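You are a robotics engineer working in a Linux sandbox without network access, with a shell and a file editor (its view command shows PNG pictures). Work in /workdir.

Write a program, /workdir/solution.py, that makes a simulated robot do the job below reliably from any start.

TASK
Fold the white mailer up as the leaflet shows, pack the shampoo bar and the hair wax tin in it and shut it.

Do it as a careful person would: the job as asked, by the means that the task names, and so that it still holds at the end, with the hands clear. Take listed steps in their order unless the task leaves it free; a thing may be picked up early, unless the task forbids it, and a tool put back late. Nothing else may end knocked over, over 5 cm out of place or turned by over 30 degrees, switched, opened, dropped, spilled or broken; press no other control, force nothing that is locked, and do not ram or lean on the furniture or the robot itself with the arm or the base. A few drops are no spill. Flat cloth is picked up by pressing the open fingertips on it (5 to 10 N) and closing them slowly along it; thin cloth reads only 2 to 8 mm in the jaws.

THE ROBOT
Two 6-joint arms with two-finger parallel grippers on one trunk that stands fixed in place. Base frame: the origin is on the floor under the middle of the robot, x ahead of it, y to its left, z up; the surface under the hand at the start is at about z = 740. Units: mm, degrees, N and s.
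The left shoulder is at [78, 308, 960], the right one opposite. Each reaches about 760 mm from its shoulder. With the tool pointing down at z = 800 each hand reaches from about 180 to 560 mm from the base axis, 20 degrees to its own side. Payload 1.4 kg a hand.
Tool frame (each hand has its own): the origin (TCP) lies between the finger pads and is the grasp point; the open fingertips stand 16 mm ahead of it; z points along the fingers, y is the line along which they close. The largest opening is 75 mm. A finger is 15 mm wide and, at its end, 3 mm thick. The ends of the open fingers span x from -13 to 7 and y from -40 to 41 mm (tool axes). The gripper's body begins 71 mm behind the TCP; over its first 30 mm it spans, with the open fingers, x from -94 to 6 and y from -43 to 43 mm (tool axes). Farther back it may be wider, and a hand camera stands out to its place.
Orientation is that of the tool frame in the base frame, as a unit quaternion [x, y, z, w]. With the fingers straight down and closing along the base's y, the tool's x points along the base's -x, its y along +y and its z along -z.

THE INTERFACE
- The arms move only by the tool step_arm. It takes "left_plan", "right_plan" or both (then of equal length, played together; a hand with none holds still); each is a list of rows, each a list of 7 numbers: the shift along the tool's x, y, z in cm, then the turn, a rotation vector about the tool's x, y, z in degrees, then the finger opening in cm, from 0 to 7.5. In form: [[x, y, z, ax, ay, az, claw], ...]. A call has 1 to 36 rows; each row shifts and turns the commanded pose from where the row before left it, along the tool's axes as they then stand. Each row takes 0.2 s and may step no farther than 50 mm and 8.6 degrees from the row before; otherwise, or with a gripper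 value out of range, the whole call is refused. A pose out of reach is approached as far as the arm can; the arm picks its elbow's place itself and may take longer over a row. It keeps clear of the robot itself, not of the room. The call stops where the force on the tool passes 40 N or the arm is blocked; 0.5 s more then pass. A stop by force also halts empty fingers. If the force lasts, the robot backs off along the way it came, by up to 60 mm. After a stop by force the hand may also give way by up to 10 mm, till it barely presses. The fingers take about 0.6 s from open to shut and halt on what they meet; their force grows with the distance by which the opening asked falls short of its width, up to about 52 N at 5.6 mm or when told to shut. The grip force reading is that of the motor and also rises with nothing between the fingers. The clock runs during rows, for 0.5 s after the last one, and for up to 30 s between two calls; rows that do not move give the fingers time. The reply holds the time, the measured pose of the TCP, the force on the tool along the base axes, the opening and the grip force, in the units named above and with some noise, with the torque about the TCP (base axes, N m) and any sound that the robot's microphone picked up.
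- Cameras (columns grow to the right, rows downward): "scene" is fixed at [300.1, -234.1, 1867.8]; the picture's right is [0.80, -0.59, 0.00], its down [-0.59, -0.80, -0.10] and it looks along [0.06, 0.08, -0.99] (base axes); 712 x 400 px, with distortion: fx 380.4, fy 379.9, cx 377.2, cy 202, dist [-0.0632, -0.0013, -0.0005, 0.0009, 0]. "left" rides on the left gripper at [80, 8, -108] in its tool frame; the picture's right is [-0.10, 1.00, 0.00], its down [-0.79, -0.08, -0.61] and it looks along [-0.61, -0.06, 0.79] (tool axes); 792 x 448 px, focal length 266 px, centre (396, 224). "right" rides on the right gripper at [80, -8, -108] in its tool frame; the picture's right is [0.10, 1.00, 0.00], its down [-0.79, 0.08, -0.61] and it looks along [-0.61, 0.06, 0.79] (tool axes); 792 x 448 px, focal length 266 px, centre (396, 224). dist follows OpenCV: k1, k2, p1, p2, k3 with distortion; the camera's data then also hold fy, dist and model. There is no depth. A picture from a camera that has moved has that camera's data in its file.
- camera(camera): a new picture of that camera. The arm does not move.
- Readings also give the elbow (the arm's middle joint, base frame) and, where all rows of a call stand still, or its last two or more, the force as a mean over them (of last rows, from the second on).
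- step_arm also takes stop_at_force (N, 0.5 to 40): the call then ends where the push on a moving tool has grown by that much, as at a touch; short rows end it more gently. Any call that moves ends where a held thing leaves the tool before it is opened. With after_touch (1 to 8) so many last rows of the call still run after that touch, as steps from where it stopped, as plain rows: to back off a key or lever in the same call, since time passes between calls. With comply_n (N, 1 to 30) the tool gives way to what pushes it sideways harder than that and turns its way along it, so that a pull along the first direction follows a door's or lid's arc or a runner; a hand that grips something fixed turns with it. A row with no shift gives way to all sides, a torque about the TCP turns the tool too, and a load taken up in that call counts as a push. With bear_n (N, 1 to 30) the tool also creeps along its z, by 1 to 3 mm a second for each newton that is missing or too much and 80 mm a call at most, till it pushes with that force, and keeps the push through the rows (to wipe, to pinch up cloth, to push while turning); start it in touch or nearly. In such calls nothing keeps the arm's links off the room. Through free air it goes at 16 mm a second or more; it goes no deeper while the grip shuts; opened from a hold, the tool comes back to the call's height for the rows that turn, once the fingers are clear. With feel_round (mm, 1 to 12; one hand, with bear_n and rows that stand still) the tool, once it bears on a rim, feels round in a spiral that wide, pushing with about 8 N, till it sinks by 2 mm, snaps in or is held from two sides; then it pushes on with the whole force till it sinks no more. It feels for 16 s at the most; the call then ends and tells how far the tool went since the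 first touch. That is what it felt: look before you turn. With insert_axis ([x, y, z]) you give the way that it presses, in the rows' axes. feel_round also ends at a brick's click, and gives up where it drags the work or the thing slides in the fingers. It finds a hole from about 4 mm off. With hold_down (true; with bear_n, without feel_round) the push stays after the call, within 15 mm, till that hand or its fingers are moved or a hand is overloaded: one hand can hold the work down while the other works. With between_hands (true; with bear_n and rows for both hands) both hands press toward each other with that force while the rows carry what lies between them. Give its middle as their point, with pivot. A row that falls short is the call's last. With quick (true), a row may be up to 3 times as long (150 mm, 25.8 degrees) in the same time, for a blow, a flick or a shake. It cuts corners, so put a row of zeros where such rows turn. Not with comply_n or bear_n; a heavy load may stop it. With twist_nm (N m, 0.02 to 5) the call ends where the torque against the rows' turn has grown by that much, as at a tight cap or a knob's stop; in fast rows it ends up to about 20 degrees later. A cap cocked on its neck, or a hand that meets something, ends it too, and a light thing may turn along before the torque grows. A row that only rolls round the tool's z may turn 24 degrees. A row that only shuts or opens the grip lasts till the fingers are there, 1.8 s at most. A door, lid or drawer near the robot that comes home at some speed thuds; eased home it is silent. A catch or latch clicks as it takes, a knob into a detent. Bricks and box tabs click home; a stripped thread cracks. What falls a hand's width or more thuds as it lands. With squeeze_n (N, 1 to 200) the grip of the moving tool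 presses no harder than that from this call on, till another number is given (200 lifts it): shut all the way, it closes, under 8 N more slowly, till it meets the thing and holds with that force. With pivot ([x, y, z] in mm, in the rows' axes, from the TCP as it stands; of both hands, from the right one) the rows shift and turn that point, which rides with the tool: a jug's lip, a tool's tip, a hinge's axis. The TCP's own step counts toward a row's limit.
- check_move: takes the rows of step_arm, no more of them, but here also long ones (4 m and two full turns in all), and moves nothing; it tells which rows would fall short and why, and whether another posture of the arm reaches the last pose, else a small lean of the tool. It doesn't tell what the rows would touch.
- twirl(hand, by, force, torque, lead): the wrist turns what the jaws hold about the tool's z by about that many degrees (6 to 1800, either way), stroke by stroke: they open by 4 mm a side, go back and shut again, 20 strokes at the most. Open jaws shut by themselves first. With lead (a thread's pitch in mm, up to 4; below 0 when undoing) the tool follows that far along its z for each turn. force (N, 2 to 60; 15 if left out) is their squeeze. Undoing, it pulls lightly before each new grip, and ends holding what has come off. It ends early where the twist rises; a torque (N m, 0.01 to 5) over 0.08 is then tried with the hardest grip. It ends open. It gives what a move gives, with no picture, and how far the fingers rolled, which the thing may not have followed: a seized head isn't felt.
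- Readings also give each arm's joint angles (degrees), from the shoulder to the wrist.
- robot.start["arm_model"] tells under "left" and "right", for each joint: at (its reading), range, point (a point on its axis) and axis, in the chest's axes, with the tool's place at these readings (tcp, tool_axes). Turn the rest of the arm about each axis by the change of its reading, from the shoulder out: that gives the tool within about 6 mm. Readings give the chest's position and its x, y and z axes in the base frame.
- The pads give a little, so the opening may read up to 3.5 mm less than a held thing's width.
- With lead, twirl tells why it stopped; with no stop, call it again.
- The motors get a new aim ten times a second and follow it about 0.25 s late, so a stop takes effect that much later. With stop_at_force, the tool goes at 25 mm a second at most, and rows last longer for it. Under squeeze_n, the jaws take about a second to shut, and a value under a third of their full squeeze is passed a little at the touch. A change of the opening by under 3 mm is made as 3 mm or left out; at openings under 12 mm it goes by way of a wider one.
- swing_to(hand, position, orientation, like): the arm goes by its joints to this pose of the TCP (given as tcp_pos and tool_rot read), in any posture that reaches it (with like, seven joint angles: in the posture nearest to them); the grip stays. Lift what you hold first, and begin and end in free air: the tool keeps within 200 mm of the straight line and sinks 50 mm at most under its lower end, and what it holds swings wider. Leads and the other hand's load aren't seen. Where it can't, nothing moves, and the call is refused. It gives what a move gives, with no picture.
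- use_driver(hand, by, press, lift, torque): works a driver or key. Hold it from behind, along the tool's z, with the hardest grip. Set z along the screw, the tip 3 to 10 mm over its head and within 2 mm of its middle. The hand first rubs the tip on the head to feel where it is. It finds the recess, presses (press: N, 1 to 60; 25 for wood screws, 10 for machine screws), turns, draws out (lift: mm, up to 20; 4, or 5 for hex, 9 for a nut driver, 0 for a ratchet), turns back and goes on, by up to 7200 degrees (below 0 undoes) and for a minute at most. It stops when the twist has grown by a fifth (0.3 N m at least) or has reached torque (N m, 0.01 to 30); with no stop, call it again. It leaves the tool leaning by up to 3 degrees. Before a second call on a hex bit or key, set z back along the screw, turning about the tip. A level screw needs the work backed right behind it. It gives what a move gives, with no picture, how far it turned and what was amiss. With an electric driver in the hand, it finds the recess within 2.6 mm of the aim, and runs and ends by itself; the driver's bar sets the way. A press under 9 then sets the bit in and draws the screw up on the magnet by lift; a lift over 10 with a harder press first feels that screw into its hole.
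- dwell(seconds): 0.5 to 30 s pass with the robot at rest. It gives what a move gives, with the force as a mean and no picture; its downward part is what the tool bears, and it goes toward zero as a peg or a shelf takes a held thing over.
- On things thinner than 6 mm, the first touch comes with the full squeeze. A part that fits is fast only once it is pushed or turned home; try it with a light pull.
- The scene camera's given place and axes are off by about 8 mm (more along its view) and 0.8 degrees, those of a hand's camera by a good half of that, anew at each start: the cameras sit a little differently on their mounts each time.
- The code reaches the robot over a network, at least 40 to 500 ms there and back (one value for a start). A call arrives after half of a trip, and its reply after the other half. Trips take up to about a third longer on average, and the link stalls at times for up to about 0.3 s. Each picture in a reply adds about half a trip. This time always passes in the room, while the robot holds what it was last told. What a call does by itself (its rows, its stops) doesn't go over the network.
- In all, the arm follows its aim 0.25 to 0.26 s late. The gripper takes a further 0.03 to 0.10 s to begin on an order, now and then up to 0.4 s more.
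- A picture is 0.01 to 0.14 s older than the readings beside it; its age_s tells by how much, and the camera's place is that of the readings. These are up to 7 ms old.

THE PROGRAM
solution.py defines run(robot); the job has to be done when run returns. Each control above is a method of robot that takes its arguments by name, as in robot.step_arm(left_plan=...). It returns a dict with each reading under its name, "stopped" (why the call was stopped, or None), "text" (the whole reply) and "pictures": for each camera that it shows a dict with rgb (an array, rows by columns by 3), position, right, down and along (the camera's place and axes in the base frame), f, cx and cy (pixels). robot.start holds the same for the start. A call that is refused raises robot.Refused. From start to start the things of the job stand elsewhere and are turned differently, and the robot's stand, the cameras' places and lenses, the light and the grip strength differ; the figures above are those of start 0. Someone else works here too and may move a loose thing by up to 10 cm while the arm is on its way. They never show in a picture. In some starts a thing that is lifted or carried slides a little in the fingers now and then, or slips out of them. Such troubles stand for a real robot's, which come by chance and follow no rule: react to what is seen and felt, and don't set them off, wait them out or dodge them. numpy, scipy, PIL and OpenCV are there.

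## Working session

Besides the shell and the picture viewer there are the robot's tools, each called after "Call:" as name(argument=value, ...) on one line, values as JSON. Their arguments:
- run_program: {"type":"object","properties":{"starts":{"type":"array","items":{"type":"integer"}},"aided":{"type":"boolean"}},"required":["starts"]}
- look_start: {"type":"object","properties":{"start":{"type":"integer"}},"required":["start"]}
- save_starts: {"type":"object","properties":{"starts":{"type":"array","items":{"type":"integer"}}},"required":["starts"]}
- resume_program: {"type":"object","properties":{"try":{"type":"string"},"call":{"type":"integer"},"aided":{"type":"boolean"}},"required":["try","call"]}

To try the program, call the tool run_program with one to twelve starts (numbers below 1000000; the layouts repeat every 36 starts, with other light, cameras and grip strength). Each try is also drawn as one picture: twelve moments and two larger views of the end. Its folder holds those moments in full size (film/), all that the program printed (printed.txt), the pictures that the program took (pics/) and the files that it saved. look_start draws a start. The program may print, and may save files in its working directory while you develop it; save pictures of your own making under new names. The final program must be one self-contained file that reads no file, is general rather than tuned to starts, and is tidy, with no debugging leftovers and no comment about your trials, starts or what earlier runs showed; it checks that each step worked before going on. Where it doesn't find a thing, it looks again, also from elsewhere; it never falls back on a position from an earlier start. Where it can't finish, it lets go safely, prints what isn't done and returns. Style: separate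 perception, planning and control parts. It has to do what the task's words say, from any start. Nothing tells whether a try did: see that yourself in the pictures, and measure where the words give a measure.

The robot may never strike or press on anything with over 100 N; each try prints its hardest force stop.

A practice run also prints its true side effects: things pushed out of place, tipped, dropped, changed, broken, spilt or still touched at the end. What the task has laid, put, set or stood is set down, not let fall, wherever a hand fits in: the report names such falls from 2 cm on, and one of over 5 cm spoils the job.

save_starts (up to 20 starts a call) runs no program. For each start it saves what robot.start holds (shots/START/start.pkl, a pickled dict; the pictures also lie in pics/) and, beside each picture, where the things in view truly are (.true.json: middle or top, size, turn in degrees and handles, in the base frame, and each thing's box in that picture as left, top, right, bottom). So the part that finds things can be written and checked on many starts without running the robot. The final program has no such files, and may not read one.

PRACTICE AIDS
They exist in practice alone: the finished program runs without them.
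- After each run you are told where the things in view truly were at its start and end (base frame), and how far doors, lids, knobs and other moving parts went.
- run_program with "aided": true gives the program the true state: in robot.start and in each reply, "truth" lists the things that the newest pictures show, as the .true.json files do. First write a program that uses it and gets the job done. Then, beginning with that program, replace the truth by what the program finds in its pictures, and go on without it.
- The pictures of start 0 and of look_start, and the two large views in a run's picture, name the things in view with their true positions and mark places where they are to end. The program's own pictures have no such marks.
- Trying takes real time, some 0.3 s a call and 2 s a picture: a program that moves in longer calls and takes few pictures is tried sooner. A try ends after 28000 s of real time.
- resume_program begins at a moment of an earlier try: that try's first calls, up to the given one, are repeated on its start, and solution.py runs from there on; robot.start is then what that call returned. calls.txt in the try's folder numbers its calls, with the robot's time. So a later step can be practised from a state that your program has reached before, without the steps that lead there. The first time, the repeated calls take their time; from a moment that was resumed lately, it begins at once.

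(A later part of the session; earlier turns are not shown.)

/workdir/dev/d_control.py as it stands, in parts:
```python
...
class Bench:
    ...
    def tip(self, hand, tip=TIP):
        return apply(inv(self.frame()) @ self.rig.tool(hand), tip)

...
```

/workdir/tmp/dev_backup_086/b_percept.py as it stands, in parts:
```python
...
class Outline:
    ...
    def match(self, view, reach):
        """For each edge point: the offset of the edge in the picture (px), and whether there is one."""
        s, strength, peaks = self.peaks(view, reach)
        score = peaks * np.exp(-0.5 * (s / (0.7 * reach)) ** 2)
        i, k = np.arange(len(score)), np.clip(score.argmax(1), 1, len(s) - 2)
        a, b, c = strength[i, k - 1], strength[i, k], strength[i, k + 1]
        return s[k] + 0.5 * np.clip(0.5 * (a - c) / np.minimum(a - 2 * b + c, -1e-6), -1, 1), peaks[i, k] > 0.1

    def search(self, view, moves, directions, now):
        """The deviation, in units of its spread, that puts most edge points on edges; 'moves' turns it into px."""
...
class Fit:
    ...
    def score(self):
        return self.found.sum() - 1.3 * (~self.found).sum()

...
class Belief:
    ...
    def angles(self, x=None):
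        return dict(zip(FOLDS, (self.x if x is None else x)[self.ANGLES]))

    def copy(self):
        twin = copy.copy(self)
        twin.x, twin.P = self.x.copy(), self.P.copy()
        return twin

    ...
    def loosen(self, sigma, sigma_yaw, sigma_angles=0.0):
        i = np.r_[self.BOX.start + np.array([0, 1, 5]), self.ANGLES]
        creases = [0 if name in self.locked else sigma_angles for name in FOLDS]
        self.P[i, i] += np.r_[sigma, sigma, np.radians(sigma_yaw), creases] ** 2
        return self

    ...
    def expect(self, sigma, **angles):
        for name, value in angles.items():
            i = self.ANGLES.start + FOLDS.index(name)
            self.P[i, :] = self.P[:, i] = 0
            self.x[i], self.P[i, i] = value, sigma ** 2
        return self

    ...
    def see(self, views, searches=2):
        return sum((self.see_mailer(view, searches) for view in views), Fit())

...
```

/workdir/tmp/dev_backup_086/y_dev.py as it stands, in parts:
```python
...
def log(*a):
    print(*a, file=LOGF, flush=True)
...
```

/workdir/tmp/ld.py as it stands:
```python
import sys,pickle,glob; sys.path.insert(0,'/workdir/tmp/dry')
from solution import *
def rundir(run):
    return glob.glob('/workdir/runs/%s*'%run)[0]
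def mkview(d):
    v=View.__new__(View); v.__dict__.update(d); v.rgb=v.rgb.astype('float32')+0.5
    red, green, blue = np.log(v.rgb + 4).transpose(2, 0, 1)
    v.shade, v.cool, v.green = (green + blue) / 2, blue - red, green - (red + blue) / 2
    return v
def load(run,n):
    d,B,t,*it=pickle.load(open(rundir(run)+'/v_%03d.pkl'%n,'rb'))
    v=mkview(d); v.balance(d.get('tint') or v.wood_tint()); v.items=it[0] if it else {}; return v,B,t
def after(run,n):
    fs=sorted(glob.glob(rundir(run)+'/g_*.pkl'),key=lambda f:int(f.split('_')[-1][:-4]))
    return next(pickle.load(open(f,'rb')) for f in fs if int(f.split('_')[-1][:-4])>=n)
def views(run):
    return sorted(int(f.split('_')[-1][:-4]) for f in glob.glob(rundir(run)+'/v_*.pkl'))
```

View /workdir/runs/088_start140/film.png

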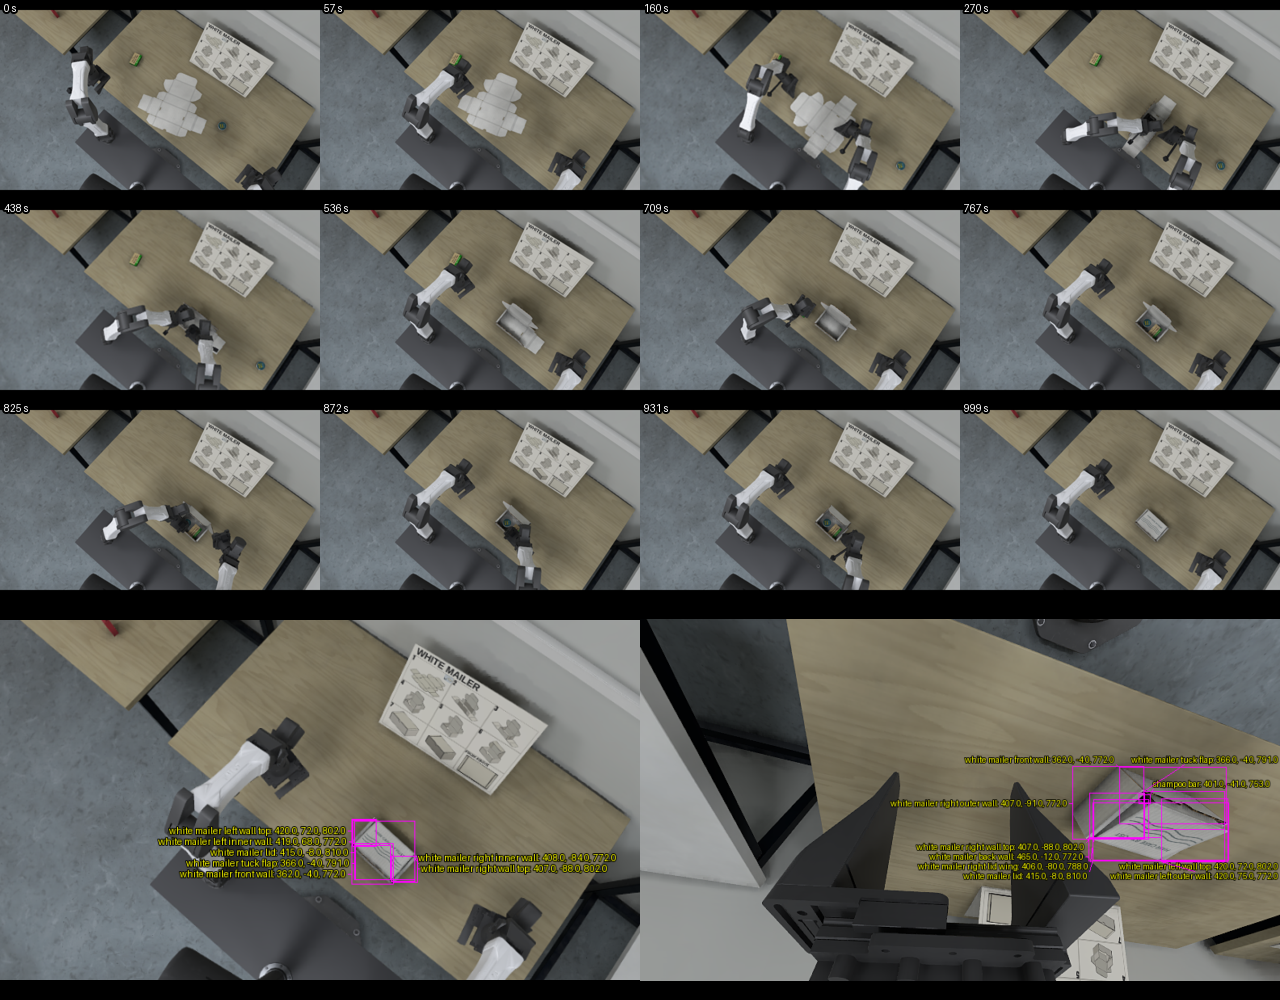

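```bash
cd /workdir && grep -n "class Thing" -A48 dev/b_survey.py | head -90; grep -n "def grip_at" -A14 dev/c_plan.py; awk '/==== .*pack the thing on the left/{f=1} /==== .*fold the tuck/{f=0} f' runs/088_start140/log.txt | cut -c1-220
```

```text
73:class Thing:
74-    """A thing to be packed, known by its size and by its coats: a colour and the faces that have it."""
75-    WIDTH = 52.0
76-
77-    def __init__(self, name, length, height, coats):
78-        self.name, self.length, self.height, self.coats = name, length, height, coats
79-        self.circular = length == self.WIDTH
80-        self.yaws = [0] if self.circular else range(0, 360, 15)
81-        self.headings = range(0, 360, 30 if self.circular else 180)
82-
83-    def blobs(self, sight, ground):
84-        """The places on the table, or on another level, where the first coat's colour is seen, the largest first."""
85-        xs, ys = np.arange(170, 720, 3.0), np.arange(-660, 660, 3.0)
86-        grid = np.stack(np.meshgrid(xs, ys, [ground + self.height], indexing='ij'), -1)[:, :, 0]
87-        uv, seen = sight.project(grid)
88-        mask = (sight.view.sample(self.coats[0][0](sight.view), uv) > 0.5) & seen
89-        mask = cv2.morphologyEx(mask.astype(np.uint8), cv2.MORPH_CLOSE, np.ones((5, 5), np.uint8))
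90-        _, _, stats, middles = cv2.connectedComponentsWithStats(mask)
91-        found = [(area, xs[0] + 3 * i, ys[0] + 3 * j) for area, (j, i) in zip(stats[1:, 4], middles[1:]) if 30 < area < 900]
92-        return [place for _, *place in sorted(found, reverse=True)[:3]]
93-
94-    def overlap(self, sight, pose, window, colours, free):
95-        """How well the coats at this pose cover their colours in a window of the picture (0 to 1)."""
96-        eye, to_camera = apply(inv(pose), sight.camera[:3, 3]), inv(sight.camera) @ pose
97-        both, either = 0.0, 1.0
98-        for (_, faces), colour in zip(self.coats, colours):
99-            drawn = np.zeros(colour.shape, np.uint8)
100-            for corners, normal in faces:
101-                if (eye - corners[0]) @ normal > 0:
102-                    uv = window(sight.view.pixels(apply(to_camera, corners)))
103-                    cv2.fillConvexPoly(drawn, np.round(16 * uv).astype(np.int32), 1, shift=4)
104-            shared = (drawn * colour).sum()
105-            both += shared
106-            either += colour.sum() + np.count_nonzero(drawn & free) - shared + 0.3 * np.count_nonzero(drawn > free)
107-        return both / either
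108-
109-    def fit(self, sight, place, ground):
110-        """The best overlap near a place, and x, y and yaw for it."""
111-        around = np.array([[*place, ground + self.height / 2]]) + 70 * np.array([X, -X, Y, -Y, X + Y, X - Y, Y - X, -X - Y]) * 0.8
112-        uv = sight.project(around)[0]
113-        corner, scale = uv.min(0), np.ptp(uv, axis=0) / 120
114-        grid = corner + scale * np.mgrid[:120, :120][::-1].transpose(1, 2, 0)
115-        free = (sight.view.within(grid) & (sight.view.sample(sight.hidden, grid) > 1e5)).astype(np.uint8)
116-        colours = [cv2.morphologyEx(sight.view.sample(tint(sight.view), grid), cv2.MORPH_CLOSE, np.ones((7, 7))) * free
117-                   for tint, _ in self.coats]
118-
119-        def score(guess):
120-            pose = hom(turn(UP, guess[2]), [*guess[:2], ground])
121-            return self.overlap(sight, pose, lambda uv: (uv - corner) / scale, colours, free)
187:def grip_at(place, heading, lean, tilt=0.0, ground=TABLE):
188-    """The grip across a thing that lies on the table, with the fingers leaning toward a heading (degrees)."""
189-    along = turn(UP, heading)[:, 0]
190-    return tip_at(turn(along, tilt) @ hand_axes(along, lean, -along), [*place[:2], ground + 5], 75)
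191-
192-
193-def aside(hand, lean, tilt):
194-    """The grip at a spot out of the way, where a thing can be set down with this lean of the fingers."""
195-    return grip_at((min(480, 460 + 4 * lean), SIDE[hand] * 460), 0, lean, tilt)
196-
197-
198-def plan_grip(chain, hand, thing, place, leans):
199-    """The heading, lean and tilt that leave the arm most room at a thing, or None."""
200-    options = []
201-    for heading in place[2] + np.array(thing.headings):
==== 356 t687 pack the thing on the left
357 t689 look_out:1472 l[-339 -74 180] d[0 0 0] F[-1 -0 1] w75 r[341 -75 181] d[0 -0 1] F[-1 -1 -1] w75 | 
  S 358 locate:1519 bar lsr [521 545 193] true [530 534 750 -167 0]
359 t690 look_out:1472 l[-338 -73 180] d[0 0 0] F[1 -1 -1] w75 r[342 -75 181] d[0 -0 1] F[-0 -2 -0] w75 | 
  S 360 locate:1519 bar lsr [522 544 194] true [530 534 750 -167 0]
361 t693 pick:1534 l[-519 76 124] d[0 2 4] F[3 -4 -2] w75 | 
  S 362 pick:1535 bar ls [521 544 194] true [530 534 750 -167 0]
363 t695 pick:1540 l[-534 87 50] d[-0 -0 -1] F[-0 1 1] w75 | 
  S 364 pick:1541 bar l [526 542 192] true [530 534 750 -167 0]
365 t696 pick:1550 l[-537 105 29] d[-1 -1 -0] F[2 -2 1] w75 | 
366 t698 pick:1551 l[-540 123 7] d[0 0 2] F[-0 -0 3] w75 | 
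367 t700 pick:1552 l[-541 126 7] d[-1 3 2] F[4 -6 3] w51 | 
368 t702 pick:1553 l[-541 126 7] d[-1 3 2] F[2 -2 2] w51 | 
369 t703 pick:1554 l[-539 124 21] d[1 1 -2] F[0 -1 -4] w51 | bar[528 532 762 -167 1]
370 t709 fetch:1601 l[-181 -13 24] d[1 1 -2] F[-2 0 -0] w51 | bar[387 175 769 -179 1]
  G 371-372 fetch:1602 sr 0.93/418 0.2s B[404 1 -90] err[-6.9 8.2 0.1] topL=90/94 innerL=90/85 innerR=90/85 topR=90/94 | 
  S 373 fetch:1603 bar l [383 179 177] true [387 175 769 -179 1]
374 t714 pack:1620 l[35 -6 87] d[2 -1 1] F[-3 -3 -0] w51 | bar[393 -44 834 180 14]
375 t718 pack:1621 l[35 4 21] d[4 3 7] F[-4 -3 4] w51 | box[414 -11 741 -95 0] bar[403 -41 773 172 27]
376 t719 pack:1623 l[33 4 18] d[2 3 4] F[-1 -2 3] w61 | bar[401 -43 753 175 0]
377 t725 pack:1625 l[-96 -18 86] d[1 -1 0] F[4 1 -4] w61 | 
378 t727 pack:1626 l[-338 -76 178] d[1 -2 -2] F[1 -5 -2] w73 | 
  G 379-381 pack:1627 slr 0.94/665 0.3s B[405 -1 -94] err[-8.0 8.8 1.0] topR=90/94 topL=90/94 innerR=90/85 innerL=90/85 | 
  S 382 pack:1628 bar slr [391 -36 177] true [400 -42 753 175 0]
==== 382 t727 pack the thing on the right
383 t729 look_out:1472 l[-335 -98 179] d[1 0 -1] F[1 -0 -0] w73 r[344 -50 179] d[0 2 -1] F[-0 -2 -1] w75 | 
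  S 386 locate:1519 tin rsl [478 -452 0] true [482 -462 749 48 0]
387 t731 look_out:1472 l[-335 -98 179] d[-0 0 -1] F[0 -0 0] w73 r[345 -50 179] d[2 1 -1] F[-1 0 0] w75 | 
  S 390 locate:1519 tin rsl [477 -453 0] true [482 -462 749 48 0]
391 t734 pick:1534 r[432 54 119] d[0 -1 -1] F[0 -0 1] w75 | 
  S 392 pick:1535 tin rs [478 -454 0] true [482 -462 749 48 0]
393 t736 pick:1540 r[450 76 51] d[0 2 1] F[-0 1 2] w75 | 
  S 394 pick:1541 tin r [478 -454 0] true [482 -462 749 48 0]
395 t737 pick:1550 r[447 86 29] d[-0 -1 -1] F[-1 -5 2] w75 | 
396 t739 pick:1551 r[446 104 6] d[-1 -0 1] F[0 -1 1] w75 | 
397 t741 pick:1552 r[448 106 5] d[1 2 0] F[-1 -2 -1] w51 | tin[483 -464 749 47 0]
398 t742 pick:1553 r[447 106 5] d[0 2 0] F[0 -1 0] w51 | 
399 t744 pick:1554 r[446 106 25] d[-0 2 2] F[0 -0 -2] w51 | tin[482 -464 769 47 0]
400 t748 fetch:1601 r[183 -12 29] d[1 2 3] F[1 -2 1] w51 | tin[386 -191 773 44 0]
  G 401-402 fetch:1602 sl 0.92/409 0.2s B[405 -1 -94] err[-8.3 8.7 0.9] topR=90/94 innerR=90/85 innerL=90/85 topL=90/94 | 
  S 403 fetch:1603 tin r [389 -183 0] true [386 -191 774 44 0]
404 t754 pack:1620 r[-32 -5 89] d[1 0 3] F[4 -4 1] w51 | tin[408 26 834 43 14]
405 t757 pack:1621 r[-29 -0 14] d[2 -1 -1] F[-1 0 2] w51 | tin[413 21 758 43 13]
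406 t759 pack:1623 r[-30 -1 14] d[1 -2 -0] F[0 -0 1] w61 | tin[413 22 752 44 0]
407 t764 pack:1625 r[96 -18 87] d[-1 -1 1] F[-2 2 0] w61 | 
408 t766 pack:1626 r[344 -52 179] d[0 -2 -1] F[1 -7 -2] w73 | 
  G 409-411 pack:1627 slr 0.92/663 0.3s B[404 -2 -94] err[-8.8 8.2 0.9] topR=90/94 topL=90/94 innerR=90/85 innerL=90/85 | 
  S 414 pack:1628 tin slr [404 32 0] true [413 22 752 44 0]
```

```bash
cd /workdir && cat > tmp/inb.py <<'EOF'
import re,glob,sys,numpy as np
for f in sorted(glob.glob('runs/08[3-9]_*/log.txt')+glob.glob('runs/09*_*/log.txt')):
    st={}; out=[]; sizes=None
    for l in open(f):
        for m in re.finditer(r'(box|bar|tin)\[([-\d ]+)\]',l):
            st[m.group(1)]=np.array(list(map(float,m.group(2).split())))
        if l.startswith('====') and ('fold the tuck' in l or 'shut the lid' in l) and len(st)==3:
            b=st['box']; a=np.radians(b[3]); R=np.array([[np.cos(a),-np.sin(a)],[np.sin(a),np.cos(a)]])
            s=''
            for k in('bar','tin'):
                p=R.T@(st[k][:2]-b[:2]); s+=' %s %4.0f %4.0f y%4.0f'%(k,p[0],p[1],(st[k][3]-b[3])%180)
            out.append(s)
    fin=[l for l in open(f) if 'shut_lid:' in l and ' l[' in l]
    print(f[5:17],' |'.join(out), [re.search(r'l\[.*?F\[.*?\]',l).group(0) for l in fin[-2:-1]])
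EOF
python3 tmp/inb.py
```

```text
085_start115  bar   31   -4 y  90 tin  -34   -3 y 135 []
085_start119  bar   31   -4 y  89 tin  -34   -1 y  27 | bar   32   -6 y  89 tin  -33   -3 y  27 ['l[28 -54 51] d[-2 -1 -4] F[-0 0 10]']
085_start122  bar   31   -2 y  90 tin  -36   -1 y 146 []
085_start127  bar   32   -5 y  89 tin  -34   -1 y 178 | bar   33   -6 y  90 tin  -34   -1 y 178 ['l[26 -55 51] d[-3 -2 -5] F[-1 -2 7]']
085_start129  bar   34   -4 y  90 tin  -32   -1 y 128 | bar   34   -4 y  90 tin  -32   -1 y 128 ['l[26 -56 50] d[-4 -3 -6] F[-1 -1 8]']
085_start130  bar   33   -4 y  90 tin  -31   -3 y  90 | bar   33   -4 y  90 tin  -31   -3 y  90 ['l[28 -56 52] d[-2 -4 -4] F[1 -1 8]']
085_start131  bar   35    2 y  90 tin  -32   -3 y  63 | bar   35    2 y  90 tin  -32   -3 y  63 ['l[27 -55 51] d[-2 -2 -4] F[-1 0 8]']
085_start132  bar   36   -3 y  92 tin  -31    0 y 117 | bar   35   -5 y  91 tin  -31   -1 y 117 ['l[27 -53 51] d[-2 0 -4] F[-1 -2 9]']
086_start115  bar   35   -2 y  89 tin  -32   -3 y 136 | bar   35   -2 y  89 tin  -32   -3 y 136 ['l[25 -57 49] d[-5 -4 -7] F[-4 -4 9]']
086_start122  bar   30   -1 y  90 tin  -36    1 y 146 | bar   31   -1 y  92 tin  -36    1 y 146 ['l[28 -56 51] d[-2 -3 -4] F[-1 -1 10]']
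086_start136  bar   30   -5 y  90 tin  -34   -3 y  12 | bar   30   -5 y  90 tin  -36   -3 y  13 ['l[28 -54 51] d[-2 -2 -4] F[1 1 10]']
086_start138  bar   33   -1 y  90 tin  -32   -2 y  94 | bar   31   -0 y  92 tin  -32   -5 y  95 ['l[28 -55 52] d[-1 -3 -4] F[2 2 6]']
086_start140  []
086_start141  bar   33   -0 y  90 tin  -34   -6 y 159 | bar   33   -0 y  90 tin  -34   -6 y 159 ['l[34 -71 57] d[5 -19 1] F[-4 -5 11]']
086_start142  bar   32   -4 y  90 tin  -34    0 y 104 | bar   32   -5 y  90 tin  -34    1 y 103 ['l[27 -54 51] d[-3 -1 -4] F[0 -0 6]']
086_start143  bar   35   -0 y  90 tin  -31    1 y  53 | bar   34    1 y  90 tin  -33    1 y  54 ['l[27 -56 51] d[-3 -4 -5] F[-2 -4 9]']
086_start144  bar   33   -0 y  91 tin  -34   -2 y  94 | bar   33   -0 y  91 tin  -34   -2 y  94 ['l[27 -53 51] d[-3 -0 -4] F[1 1 7]']
087_start140  []
088_start140  bar   33  -10 y  90 tin  -33   -4 y 139 | bar   34  -10 y  91 tin  -34   -3 y 139 ['l[34 -48 63] d[4 4 8] F[-3 -2 9]']
088_start141  bar   32   -4 y  90 tin  -34   -6 y 158 | bar   32   -4 y  90 tin  -34   -6 y 158 ['l[44 -25 97] d[14 28 42] F[-5 -3 10]']
088_start145  bar   34   -4 y  90 tin  -32    6 y 105 | bar   34   -4 y  91 tin  -33    4 y 104 ['l[26 -52 51] d[-3 1 -5] F[-0 1 8]']
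088_start146  bar   33   -3 y  91 tin  -32    3 y 149 | bar   32   -6 y  90 tin  -33    2 y 148 ['l[26 -53 49] d[-4 0 -7] F[-2 -0 12]']
088_start147  bar   32   -2 y  89 tin  -34   -3 y  62 | bar   34   -2 y  89 tin  -32   -3 y  62 ['l[25 -53 51] d[-5 -1 -5] F[-1 -1 10]']
088_start148  bar   37   -4 y  94 tin  -30   -6 y 140 | bar   37   -4 y  94 tin  -30   -6 y 140 ['l[25 -55 50] d[-5 -2 -5] F[-1 0 10]']
088_start149  bar   32   -3 y  89 tin  -35   -1 y  63 | bar   32   -3 y  89 tin  -35   -1 y  63 ['l[27 -56 51] d[-3 -3 -5] F[-2 -2 10]']
088_start150  bar   34   -2 y  90 tin  -33   -1 y 149 | bar   34   -2 y  90 tin  -33   -1 y 149 ['l[26 -53 52] d[-4 -1 -4] F[-1 -4 9]']
```

```bash
cd /workdir && grep -n "^BAR\|^TIN" -A2 dev/b_survey.py; cat > tmp/inb2.py <<'EOF'
import re,glob,sys,numpy as np
def loc(b,p):
    a=np.radians(b[3] if len(b)>3 else b[2]); R=np.array([[np.cos(a),-np.sin(a)],[np.sin(a),np.cos(a)]]); return R.T@(np.array(p[:2])-b[:2])
for f in sorted(glob.glob('runs/08[5-9]_*/log.txt')+glob.glob('runs/09*_*/log.txt')):
    st={}; k=None; s=''; B=None; tip=None
    for l in open(f):
        for m in re.finditer(r'(box|bar|tin|B)\[([-\d ]+)\]',l):
            st[m.group(1)]=np.array(list(map(float,m.group(2).split())))
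        m=re.search(r' [lr]\[([-\d ]+)\]',l)
        if m: tip=np.array(list(map(float,m.group(1).split())))
        m=re.search(r'S \d+ (fetch|pack):\d+ (bar|tin) \w+ \[([-\d ]+)\] true \[([-\d ]+)\]',l)
        if m:
            k=m.group(2); seen=list(map(float,m.group(3).split())); true=list(map(float,m.group(4).split()))
            if m.group(1)=='fetch':
                s+=' | %s off seen %3.0f true %3.0f:'%(k,loc(st['B'],seen)[1]-tip[1],loc(st['box'],true)[1]-tip[1]); 
            else:
                s+=' end seen %3.0f true %3.0f'%(loc(st['B'],seen)[1],loc(st['box'],true)[1]); k=None
        elif k and re.match(r'\d+ t\d+ pack',l) and tip[2]<100: s+=' %3.0f/%3.0f'%(loc(st['box'],st[k])[1],tip[1])
    print(f[5:17],s)
EOF
python3 tmp/inb2.py
```

```text
158:BAR = Thing('shampoo bar', 78.0, 20.0, bar_coats())
159:TIN = Thing('hair wax tin', 52.0, 18.0, tin_coats())
085_start115  | bar off seen  -3 true  -1:  -8/ -5  -4/ -1  -4/ -0  -4/-17 end seen  -6 true  -4 | tin off seen   4 true  -1:  -5/ -2  -3/ -1  -3/ -0  -3/-17 end seen  -4 true  -3
085_start119  | bar off seen   0 true   1:  -8/ -6  -2/ -2  -3/ -1  -3/-18 end seen  -9 true  -3 | tin off seen  -1 true   1:  -6/ -3  -1/  0  -1/  2  -1/-17 end seen  -1 true  -1
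085_start122  | bar off seen  -1 true  -1:  -9/ -6  -3/ -1  -3/ -1  -3/-16 end seen  -6 true  -3 | tin off seen   3 true   1:  -6/ -4  -1/ -0  -1/  2  -1/-17 end seen   0 true  -1
085_start127  | bar off seen  -2 true  -2:  -7/ -5  -5/ -1  -5/  0  -5/-17 end seen  -8 true  -5 | tin off seen   1 true  -0:  -6/ -4  -1/  1  -1/  1  -1/-17 end seen  -2 true  -1
085_start129  | bar off seen  -1 true  -3: -10/ -5  -4/ -0  -4/  1  -4/-16 end seen  -8 true  -4 | tin off seen   6 true   2:  -7/ -6  -1/ -1  -1/  0  -1/-17 end seen  -2 true  -1
085_start130  | bar off seen  -2 true   0:  -8/ -4  -5/ -0  -5/  0  -5/-17 end seen  -7 true  -5 | tin off seen  -2 true   1:  -6/ -5  -4/ -0  -3/  2  -3/-17 end seen  -4 true  -3
085_start131  | bar off seen   3 true   2:  -5/ -5   2/  1   2/  1   2/-16 end seen  -1 true   2 | tin off seen   2 true  -0:  -7/ -4  -2/  0  -3/  1  -3/-16 end seen  -3 true  -3
085_start132  | bar off seen  -6 true  -3: -10/ -5  -3/ -0  -3/  0  -3/-17 end seen  -8 true  -3 | tin off seen  -2 true   4:  -7/ -6   0/ -1   0/ -1   0/-17 end seen  -1 true   0
086_start115  | bar off seen   1 true  -1:  -7/ -4  -2/  0  -2/  1  -2/-17 end seen  -6 true  -2 | tin off seen   6 true  -1:  -8/ -4  -3/ -0  -3/ -0  -3/-18 end seen  -5 true  -3
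086_start122  | bar off seen   6 true   3:  -9/ -7  -2/ -1  -2/ -1  -2/-17 end seen  -7 true  -2 | tin off seen   4 true  -1:  -4/ -2   1/  1   1/  2   1/-17 end seen   1 true   1
086_start136  | bar off seen  -1 true  -4: -10/ -3  -6/  1  -5/  1  -5/-17 end seen  -8 true  -5 | tin off seen   0 true   0:  -8/ -4  -3/  0  -3/  2  -3/-15 end seen  -1 true  -3
086_start138  | bar off seen   0 true   0: -10/ -7  -1/  1  -1/  1  -1/-18 end seen  -6 true  -1 | tin off seen   4 true   1:  -7/ -3  -3/ -1  -2/  1  -2/-17 end seen  -3 true  -2
086_start140 
086_start141  | bar off seen   3 true   1:  -8/ -5  -1/  0  -1/  0  -1/-17 end seen  -2 true  -1 | tin off seen   1 true  -4: -11/ -4  -7/ -1  -6/  1  -6/-17 end seen  -7 true  -6
086_start142  | bar off seen  -2 true  -2: -10/ -6  -4/ -2  -4/ -1  -4/-17 end seen  -8 true  -4 | tin off seen   2 true   3:  -6/ -5   0/ -0   0/ -0   0/-18 end seen   0 true   0
086_start143  | bar off seen  -1 true   2:  -6/ -6  -0/ -2  -0/ -1  -0/-17 end seen  -1 true  -0 | tin off seen  13 true   3:  -6/ -5   1/  1   1/  2   1/-17 end seen   1 true   1
086_start144  | bar off seen   2 true   1:  -7/ -5  -1/  0  -1/  0  -1/-17 end seen  -6 true  -1 | tin off seen   5 true  -0:  -6/ -4  -3/ -1  -2/ -1  -2/-16 end seen  -2 true  -2
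087_start140 
088_start140  | bar off seen  -8 true -11: -18/ -6  -8/  4 -10/  4 -10/-18 end seen -12 true -11 | tin off seen   9 true  -0:  -9/ -5  -4/ -0  -4/ -1  -4/-18 end seen  -2 true  -4
088_start141  | bar off seen  -3 true  -1:  -6/ -3  -3/  2  -4/  1  -4/-16 end seen  -6 true  -4 | tin off seen   8 true  -4: -11/ -4  -6/ -0  -6/  1  -6/-17 end seen  -6 true  -6
088_start145  | bar off seen  -2 true  -4: -10/ -5  -5/ -1  -5/ -0  -5/-18 end seen  -9 true  -5 | tin off seen   5 true   8:   1/ -2   6/  1   6/  1   6/-17 end seen   4 true   6
088_start146  | bar off seen  -0 true  -1:  -9/ -5  -5/ -1  -4/  1  -4/-18 end seen  -7 true  -4 | tin off seen   2 true   3:  -2/ -2   3/  2   3/  2   3/-17 end seen   2 true   3
088_start147  | bar off seen  -1 true   0:  -9/ -5  -3/ -0  -3/ -0  -3/-16 end seen  -7 true  -3 | tin off seen   3 true  -2:  -7/ -3  -3/  0  -3/  0  -3/-17 end seen  -2 true  -3
088_start148  | bar off seen   5 true  -2: -11/ -6  -5/ -1  -5/ -1  -5/-16 end seen  -8 true  -5 | tin off seen   4 true  -3: -11/ -4  -6/  0  -6/  1  -6/-14 end seen  -6 true  -6
088_start149  | bar off seen   2 true  -1:  -7/ -5  -2/ -1  -2/  0  -2/-17 end seen  -7 true  -3 | tin off seen   1 true   4:  -7/ -5  -2/ -1  -1/  0  -1/-17 end seen  -2 true  -1
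088_start150  | bar off seen   1 true   1:  -7/ -5  -2/ -2  -2/ -1  -2/-17 end seen  -4 true  -2 | tin off seen   3 true   2:  -6/ -4  -1/ -0  -1/  0  -1/-17 end seen  -1 true  -1
```

```bash
cd /workdir && grep -n "OPEN_LIDS" -B1 -A4 dev/c_plan.py dev/a_geom.py dev/b_*.py; grep -n "def take_best" -A28 dev/b_percept.py; grep -n "def see(" -A50 dev/b_percept.py; grep -n "def elsewhere" -A14 dev/b_percept.py; cat dry.sh; cat tmp/vw.py
```

```text
dev/c_plan.py-116-
dev/c_plan.py:117:OPEN_LIDS = [{'lid': lid, 'tuck': tuck} for lid in (0, 20, 38, 55, 70) for tuck in (12, 35, 57)]
dev/c_plan.py-118-
dev/c_plan.py-119-
dev/c_plan.py-120-def outward(chain, point):
dev/c_plan.py-121-    """The level direction and the distance from an arm's base to a point."""
425:    def take_best(self, views, guesses, enough=2.0):
426-        """Becomes the guess that fits the views best, or the first that fits well enough."""
427-        best = None
428-        for guess in guesses:
429-            fit = guess.see(views, 3)
430-            if best is None or fit.score() > best.score():
431-                best, self.x, self.P = fit, guess.x, guess.P
432-            if best.confirms(enough):
433-                break
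434-        return best
435-
436-    def otherwise_bent(self, panel):
437-        """Guesses for a crease that is not as it was thought to be."""
438-        return (self.copy().expect(7, **{panel: angle}) for angle in range(0, 131, 16))
439-
440-    def elsewhere(self):
441-        """Guesses for a mailer that is not where it was thought to be, the nearest first."""
442-        yield self.copy().loosen(10, 4, 3)
443-        for yaw in (0, 25, -25):
444-            for x, y in [(0, 0)] + arc(0, 0, 70, 0, 300, 6):
445-                yield self.copy().move_box(self.frame() @ hom(turn(UP, yaw), [x, y, 0]), 25, 8).loosen(0, 0, 2)
422:    def see(self, views, searches=2):
423-        return sum((self.see_mailer(view, searches) for view in views), Fit())
424-
425-    def take_best(self, views, guesses, enough=2.0):
426-        """Becomes the guess that fits the views best, or the first that fits well enough."""
427-        best = None
428-        for guess in guesses:
429-            fit = guess.see(views, 3)
430-            if best is None or fit.score() > best.score():
431-                best, self.x, self.P = fit, guess.x, guess.P
432-            if best.confirms(enough):
433-                break
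434-        return best
435-
436-    def otherwise_bent(self, panel):
437-        """Guesses for a crease that is not as it was thought to be."""
438-        return (self.copy().expect(7, **{panel: angle}) for angle in range(0, 131, 16))
439-
440-    def elsewhere(self):
441-        """Guesses for a mailer that is not where it was thought to be, the nearest first."""
442-        yield self.copy().loosen(10, 4, 3)
443-        for yaw in (0, 25, -25):
444-            for x, y in [(0, 0)] + arc(0, 0, 70, 0, 300, 6):
445-                yield self.copy().move_box(self.frame() @ hom(turn(UP, yaw), [x, y, 0]), 25, 8).loosen(0, 0, 2)
440:    def elsewhere(self):
441-        """Guesses for a mailer that is not where it was thought to be, the nearest first."""
442-        yield self.copy().loosen(10, 4, 3)
443-        for yaw in (0, 25, -25):
444-            for x, y in [(0, 0)] + arc(0, 0, 70, 0, 300, 6):
445-                yield self.copy().move_box(self.frame() @ hom(turn(UP, yaw), [x, y, 0]), 25, 8).loosen(0, 0, 2)
#!/bin/sh
# builds an empty program under another name for dry runs, leaves solution.py alone
cd /workdir; mkdir -p tmp/dry; cat dev/head.py dev/a_geom.py dev/b_percept.py dev/b_survey.py dev/c_plan.py dev/d_control.py dev/e_job.py dev/dbg.py dev/y_dev.py dev/z_dev.py dev/e0.py dev/tail.py > tmp/dry/solution.py; python3 "$@"
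exec(open('/workdir/tmp/ld.py').read())
# vw.py RUN n n n : pictures with the belief after the glance; n+ shows edge points; n- raw
ims=[]
for a in sys.argv[2:]:
    n=int(a.rstrip('+-b')); v,B,t=load(sys.argv[1],n)
    if not a.endswith('b'):
        try: B=after(sys.argv[1],n)[0]
        except StopIteration: pass
    if a.endswith('-'):
        im=np.clip(v.rgb[:,:,::-1],0,255).astype('uint8'); im=im[::-1,::-1].copy() if v.name!='scene' else im
    else: im=draw(B,v,pts=a.endswith('+'))
    cv2.putText(im,'%d %s'%(n,v.name),(5,18),0,0.6,(255,0,255),2); ims.append(im)
tile(ims,'/workdir/tmp/a.png',cols=2 if len(ims)>1 else 1)
```

```bash
cd /workdir && ./dry.sh tmp/vw.py 088_start140 542 543 544 2>&1 | tail -3
```

```text
(no output)
```

View /workdir/tmp/a.png

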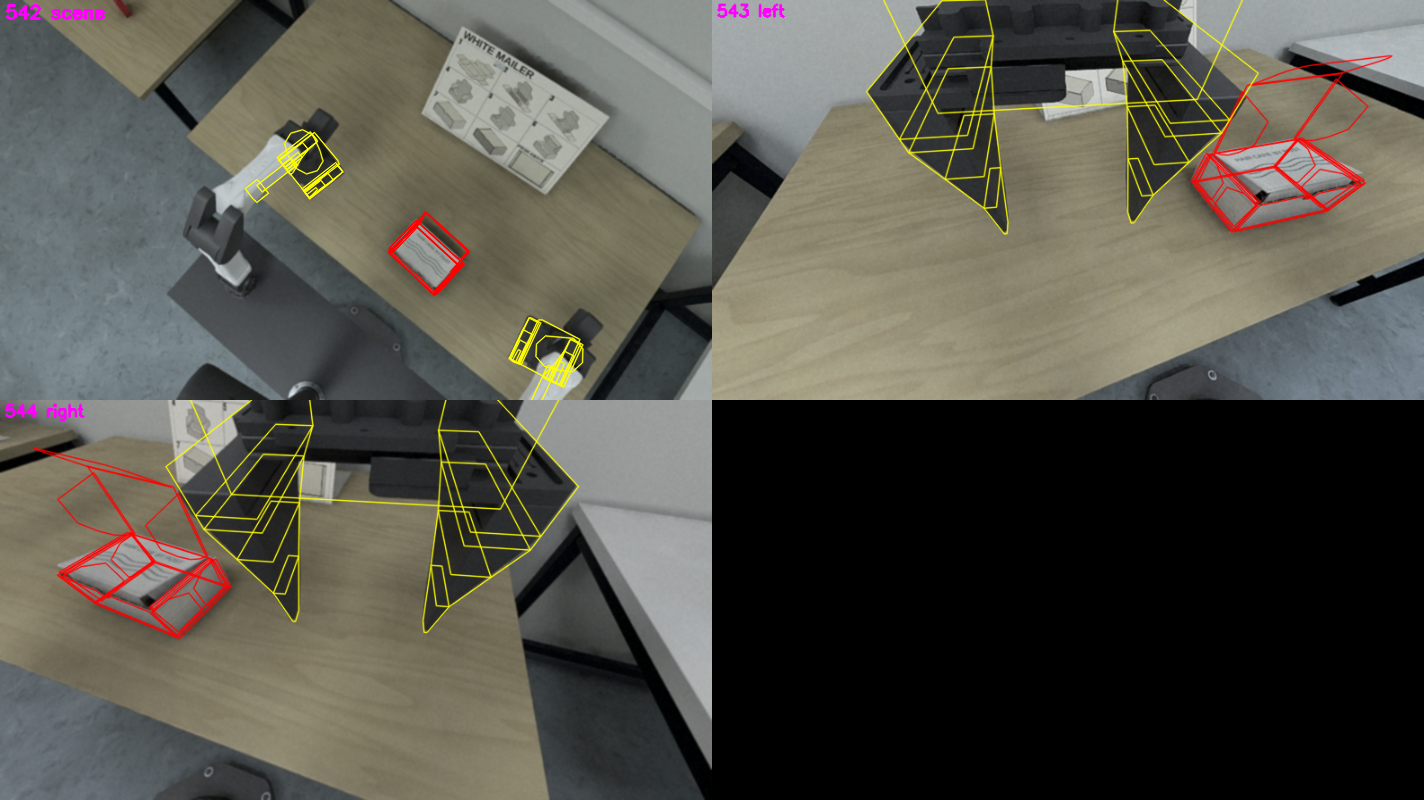

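```bash
cd /workdir && cat tmp/ld.py; sed -n 215,421p dev/b_percept.py
```

```text
import sys,pickle,glob; sys.path.insert(0,'/workdir/tmp/dry')
from solution import *
def rundir(run):
    return glob.glob('/workdir/runs/%s*'%run)[0]
def mkview(d):
    v=View.__new__(View); v.__dict__.update(d); v.rgb=v.rgb.astype('float32')+0.5
    red, green, blue = np.log(v.rgb + 4).transpose(2, 0, 1)
    v.shade, v.cool, v.green = (green + blue) / 2, blue - red, green - (red + blue) / 2
    return v
def load(run,n):
    d,B,t,*it=pickle.load(open(rundir(run)+'/v_%03d.pkl'%n,'rb'))
    v=mkview(d); v.balance(d.get('tint') or v.wood_tint()); v.items=it[0] if it else {}; return v,B,t
def after(run,n):
    fs=sorted(glob.glob(rundir(run)+'/g_*.pkl'),key=lambda f:int(f.split('_')[-1][:-4]))
    return next(pickle.load(open(f,'rb')) for f in fs if int(f.split('_')[-1][:-4])>=n)
def views(run):
    return sorted(int(f.split('_')[-1][:-4]) for f in glob.glob(rundir(run)+'/v_*.pkl'))
    def confirms(self, share):
        return len(self.found) >= 10 and self.found.mean() >= share

    def denies(self, share, points=10):
        return len(self.found) >= points and self.found.mean() < share


class Belief:
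    """Joint estimate of the arms' and cameras' errors, the mailer's pose and its crease angles."""
    ARM = np.r_[np.radians([0.5, 0.5, 0.7, 2.5, 2.0, 3.0] + [0.4] * 6 + [0.7] * 4), 8, 8, 3,
                np.radians([0.45] * 3), 3, 3, 6]
    SCENE = np.r_[np.radians([0.8] * 3), 8, 8, 16]
    WANDER = np.r_[np.radians([0.04] * 3 + [0.1] * 3), 0.3, 0.3, 0.3]
    JITTER = np.r_[np.radians([0.15] * 3), 0.6, 0.6, 0.6]
    PART = {'left': slice(0, 25), 'right': slice(25, 50), 'scene': slice(50, 56)}
    BOX, ANGLES = slice(56, 62), slice(62, 62 + len(FOLDS))
    TIP_CORNER = np.array([6.0, 0.8, 15.0])
    locked = ()

    def __init__(self, chains):
        self.chains = chains
        box = np.r_[1, 1, 0.5, 0.001, 0.001, 0.01]
        self.P = np.diag(np.r_[self.ARM, self.ARM, self.SCENE, box, [0.1] * len(FOLDS)] ** 2)
        self.x = np.zeros(len(self.P))
        self.x[self.BOX][2] = TABLE + CARD / 2

    def tool(self, hand, pose, q, x=None):
        """Where a hand truly is when it reads this pose and these joint angles."""
        e, chain = (self.x if x is None else x)[self.PART[hand]], self.chains[hand]
        T, points, axes = chain.links(q)
        dq = e[:6] + e[6:12] * (q - np.radians([0, 45, 90, 45, 90, 0]))
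        dq[1:5] += e[12:16] * np.cross(axes, T[:3, 3] - points)[1:5, 2] / 300
        return hom(t=e[16:19]) @ chain.forward(q + dq) @ inv(T) @ pose

    def reading_for(self, hand, goal, q):
        """The pose that a hand has to read to be truly at the goal, its joint angles, and the shortfall."""
        pose = goal
        for _ in range(3):
            q, short = self.chains[hand].solve(pose, q)
            pose = inv(self.tool(hand, np.eye(4), q)) @ goal
        q, short = self.chains[hand].solve(pose, q)
        return pose, q, short

    def mount(self, name, x):
        e = x[self.PART[name]][-6:]
        return hom(rotv(e[:3]), e[3:])

    def camera(self, view, x=None):
        x = self.x if x is None else x
        if view.name == 'scene':
            return view.nominal @ self.mount('scene', x)
        reading = view.readings[view.name]
        return self.tool(view.name, reading.pose, reading.q, x) @ camera_mount(view.name) @ self.mount(view.name, x)

    def box(self, x=None):
        b = (self.x if x is None else x)[self.BOX]
        return hom(rotv([b[3], b[4], 0]) @ rotv([0, 0, b[5]]), b[:3])

    def angles(self, x=None):
        return dict(zip(FOLDS, (self.x if x is None else x)[self.ANGLES]))

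    def copy(self):
        twin = copy.copy(self)
        twin.x, twin.P = self.x.copy(), self.P.copy()
        return twin

    def frame(self):
        """The mailer's frame, with z counted from the table."""
        x, y, _, _, _, yaw = self.x[self.BOX]
        return level_pose(x, y, np.degrees(yaw))

    def loosen(self, sigma, sigma_yaw, sigma_angles=0.0):
        i = np.r_[self.BOX.start + np.array([0, 1, 5]), self.ANGLES]
        creases = [0 if name in self.locked else sigma_angles for name in FOLDS]
        self.P[i, i] += np.r_[sigma, sigma, np.radians(sigma_yaw), creases] ** 2
        return self

    def move_box(self, pose, sigma, sigma_yaw):
        self.x[self.BOX.start + np.array([0, 1, 5])] = pose[0, 3], pose[1, 3], np.radians(yaw_of(pose))
        return self.loosen(sigma, sigma_yaw)

    def expect(self, sigma, **angles):
        for name, value in angles.items():
            i = self.ANGLES.start + FOLDS.index(name)
            self.P[i, :] = self.P[:, i] = 0
            self.x[i], self.P[i, i] = value, sigma ** 2
        return self

    def lock(self, *names):
        """Takes these creases to stay at a right angle from now on."""
        self.locked += names
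        self.expect(0.3, **dict.fromkeys(names, 89.7))

    def wander(self, hand):
        """Allows for an arm's errors not being quite the same in each posture."""
        i = self.PART[hand].start + np.r_[0:6, 16:19]
        self.P[i, i] += self.WANDER ** 2

    def correct(self, J, residual, sigma):
        gain = self.P @ J.T @ np.linalg.inv(J @ self.P @ J.T + sigma ** 2 * np.eye(len(J)))
        self.x = self.x + gain @ residual
        self.P = self.P - gain @ J @ self.P
        self.P = (self.P + self.P.T) / 2

    def derivative(self, function, part):
        """Numeric derivative of a function of the state, for one part of the state."""
        at = function(self.x)
        J = np.zeros((len(at), len(self.x)))
        for i in range(part.start, part.stop):
            x = self.x.copy()
            x[i] += 1e-4
            J[:, i] = (function(x) - at) / 1e-4
        return at, J

    def see_fingertips(self, view):
        """Ties a hand's camera to its open fingertips; tells whether both were found."""
        hand = view.name
        tips = np.array([(self.TIP_CORNER + [0, view.readings[hand].opening / 2, 0]) * [1, s, 1] for s in (-1, 1)])

        def project(x, points=tips):
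            return view.pixels(apply(inv(camera_mount(hand) @ self.mount(hand, x)), points)).ravel()

        ends, roots = project(self.x).reshape(2, 2), project(self.x, tips - [0, 0, 16]).reshape(2, 2)
        found = [find_fingertip(view, e, unit(e - r)) for e, r in zip(ends, roots)]
        if found[0] is None or found[1] is None:
            return False
        at, J = self.derivative(project, self.PART[hand])
        residual = np.concatenate(found) - at
        if residual @ np.linalg.solve(J @ self.P @ J.T + np.eye(4), residual) > 25:
            return False
        self.correct(J, residual, 0.5)
        return True

    def robot_depth(self, view, camera):
        """For each pixel the distance of the nearest piece of a hand or forearm, with some room round it."""
        depth = np.full(view.shade.shape, 1e6, np.float32)
        pieces = []
        for hand, reading in view.readings.items():
            T = inv(camera) @ self.tool(hand, reading.pose, reading.q)
            hulls = hand_hulls(hand, reading.opening)
            pieces += [apply(T, h) for h in (hulls[:-2] if hand == view.name else hulls)]
            if hand != view.name:
                joints = apply(inv(camera), self.chains[hand].links(reading.q)[1])
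                ball = 45 * np.array([[1, 0, 0], [0, 1, 0], [0.7, 0.7, 0], [0.7, -0.7, 0]])
                ball = np.vstack([ball, -ball])
                pieces += [np.vstack([a + ball, b + ball]) for a, b in zip(joints[1:], joints[2:])]
        for piece in sorted(pieces, key=lambda p: -np.linalg.norm(p, axis=1).min()):
            ahead = piece[piece[:, 2] > 15]
            if len(ahead) > 2:
                hull = cv2.convexHull(np.clip(view.pixels(ahead), -5e3, 5e3).astype(np.int32))
                cv2.fillConvexPoly(depth, hull, float(np.linalg.norm(piece, axis=1).min()))
        return cv2.erode(depth, np.ones((9, 9), np.uint8))

    def edge_jacobians(self, view, camera, edges, x):
        """How the edge points move across their edges with the camera's pose and with the mailer's state."""
        g = np.stack([((view.pixels(edges.local + 0.1 * d) - edges.uv) * edges.n).sum(1) * 10 for d in np.eye(3)], 1)
        by_camera = -np.hstack([np.cross(edges.local, g), g])
        g = g @ camera[:3, :3].T
        by_state = np.zeros((len(g), len(x)))
        by_state[:, self.BOX] = np.hstack([g, np.cross(edges.world - x[self.BOX][:3], g)])
        for j, name in enumerate(FOLDS):
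            _, point, out, _ = PANELS[name]
            T = edges.poses[j + 1]
            swing = np.cross(T[:3, :3] @ [out[1], -out[0], 0], edges.world - apply(T, [*point, 0]))
            by_state[:, self.ANGLES.start + j] = np.radians((swing * g).sum(1)) * MOVES_WITH[edges.panel, j]
        return by_camera, by_state

    def see_mailer(self, view, searches=2):
        """Fits the mailer's edges in a picture, and learns from that if enough of them are found."""
        n = len(self.x)
        base = self.camera(view)

        def shift(x):
            D = inv(base) @ self.camera(view, x)
            return np.r_[logr(D[:3, :3]), D[:3, 3]]

        link = self.derivative(shift, self.PART[view.name])[1]
        root = np.diag(np.r_[np.zeros(n), self.JITTER])
        root[:n, :n] = np.linalg.cholesky(self.P)
        loose = np.vstack([root[self.ANGLES], root[self.BOX][[0, 1, 5]]])
        deviation = np.zeros(n + 6)
        for reach in [0] * searches + [4, 3, 3]:
            z = np.r_[self.x, np.zeros(6)] + root @ deviation
            camera = self.camera(view, z[:n]) @ hom(rotv(z[n:n + 3]), z[n + 3:])
            edges = Outline(view, camera, self.box(z[:n]), self.angles(z[:n]), self.robot_depth(view, camera))
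            if len(edges.index) < 12:
                return Fit()
            by_camera, by_state = self.edge_jacobians(view, camera, edges, z[:n])
            moves = np.hstack([by_state + by_camera @ link, by_camera]) @ root
            if not reach:
                directions = [*np.linalg.svd(moves, full_matrices=False)[2][:10], *map(unit, loose)]
                deviation = edges.search(view, moves, directions, deviation)
                continue
            offset, found = edges.match(view, reach)
            step = np.zeros(n + 6)
            for scale in (2.0, 1.4, 1.0, 0.8, 0.7):
                w = found / (1 + ((offset - moves @ step) / scale) ** 2) ** 2
                information = np.eye(n + 6) + (moves * w[:, None]).T @ moves
                step = np.linalg.solve(information, (moves * w[:, None]).T @ offset - deviation)
            deviation = deviation + step
        fit = Fit(edges.panel, found & (np.abs(offset - moves @ step) < 1.5))
        if fit.confirms(0.55):
            self.x = self.x + (root @ deviation)[:n]
            self.P = (root @ np.linalg.solve(information, root.T))[:n, :n]
            self.P = (self.P + self.P.T) / 2
        return fit
```

```bash
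cd /workdir && sed -n 196,214p dev/b_percept.py; cat > tmp/fc.py <<'EOF'
exec(open('/workdir/tmp/ld.py').read())
for run in sys.argv[1:]:
    ns=views(run)[-3:]; L=[load(run,n) for n in ns]; vs=[l[0] for l in L]; B=L[0][1]
    s=run+' true lid %.0f tuck %.0f:'%(L[0][2][1].get('lid',np.nan),L[0][2][1].get('tuck',np.nan)) if isinstance(L[0][2],tuple) else run
    for lid,tuck in ((91,88),(83,95),(80,97),(72,104),(70,57)):
        g=B.copy().loosen(2,1,1).expect(2,wingL=90,wingR=90).expect(6,lid=lid,tuck=tuck); f=g.see(vs,3); a=g.angles()
        s+='  %d→%.0f/%.0f %.0f(%d)'%(lid,a['lid'],a['tuck'],f.score(),len(f.found))
    print(s)
EOF
./dry.sh tmp/fc.py 088_start140 088_start145 088_start146 088_start147 088_start148 088_start149 088_start150 086_start115 086_start122 086_start136 086_start138 086_start142 086_start143 086_start144
```

```text
class Fit:
    """For each edge point that should be in view: its panel, and whether it was found."""

    def __init__(self, panels=(), found=()):
        self.panels, self.found = np.array(panels, int), np.array(found, bool)

    def __add__(self, other):
        return Fit(np.r_[self.panels, other.panels], np.r_[self.found, other.found])

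    def of(self, panel):
        """The part that tells about one crease."""
        moved = np.isin(self.panels, [NAMES.index(name) for name in carried_by(panel)])
        return Fit(self.panels[moved], self.found[moved])

    def score(self):
        return self.found.sum() - 1.3 * (~self.found).sum()

088_start140 true lid 81 tuck 97:  91→91/88 331(497)  83→81/97 360(493)  80→81/97 361(499)  72→81/101 365(489)  70→81/55 137(521)
088_start145 true lid 91 tuck 88:  91→92/88 391(570)  83→84/87 369(539)  80→84/87 374(540)  72→66/103 264(565)  70→76/56 60(509)
088_start146 true lid 92 tuck 88:  91→88/85 370(515)  83→88/95 375(499)  80→88/97 389(509)  72→80/103 288(490)  70→81/59 92(426)
088_start147 true lid 92 tuck nan:  91→93/88 353(562)  83→84/86 343(571)  80→84/86 325(562)  72→74/102 284(562)  70→80/59 56(514)
088_start148 true lid 92 tuck 88:  91→93/88 376(544)  83→85/93 386(538)  80→85/95 388(537)  72→89/104 418(545)  70→49/64 278(533)
088_start149 true lid 92 tuck 88:  91→92/88 344(528)  83→84/95 376(532)  80→84/86 335(537)  72→79/107 311(516)  70→81/58 54(486)
088_start150 true lid 92 tuck nan:  91→93/88 355(576)  83→84/95 366(561)  80→84/96 365(565)  72→83/104 359(571)  70→81/58 69(527)
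086_start115 true lid 91 tuck nan:  91→85/87 344(526)  83→84/94 333(512)  80→84/97 350(506)  72→83/97 368(531)  70→84/56 102(509)
086_start122 true lid 92 tuck 88:  91→92/88 323(521)  83→84/94 433(587)  80→83/86 326(531)  72→72/104 259(556)  70→79/57 29(482)
086_start136 true lid 91 tuck 88:  91→92/88 356(542)  83→84/86 353(546)  80→95/97 379(565)  72→79/100 312(519)  70→82/57 77(491)
086_start138 true lid 92 tuck 88:  91→92/88 367(556)  83→85/95 368(540)  80→84/98 336(520)  72→84/104 365(531)  70→77/57 42(495)
086_start142 true lid 92 tuck 88:  91→92/89 390(526)  83→85/86 359(534)  80→88/97 387(523)  72→77/112 285(515)  70→78/58 48(483)
086_start143 true lid 92 tuck 88:  91→92/88 376(565)  83→84/94 362(558)  80→84/96 362(558)  72→84/105 341(557)  70→55/65 123(535)
086_start144 true lid 92 tuck nan:  91→92/88 373(529)  83→87/95 336(490)  80→92/97 405(552)  72→73/101 261(521)  70→73/57 40(486)
```

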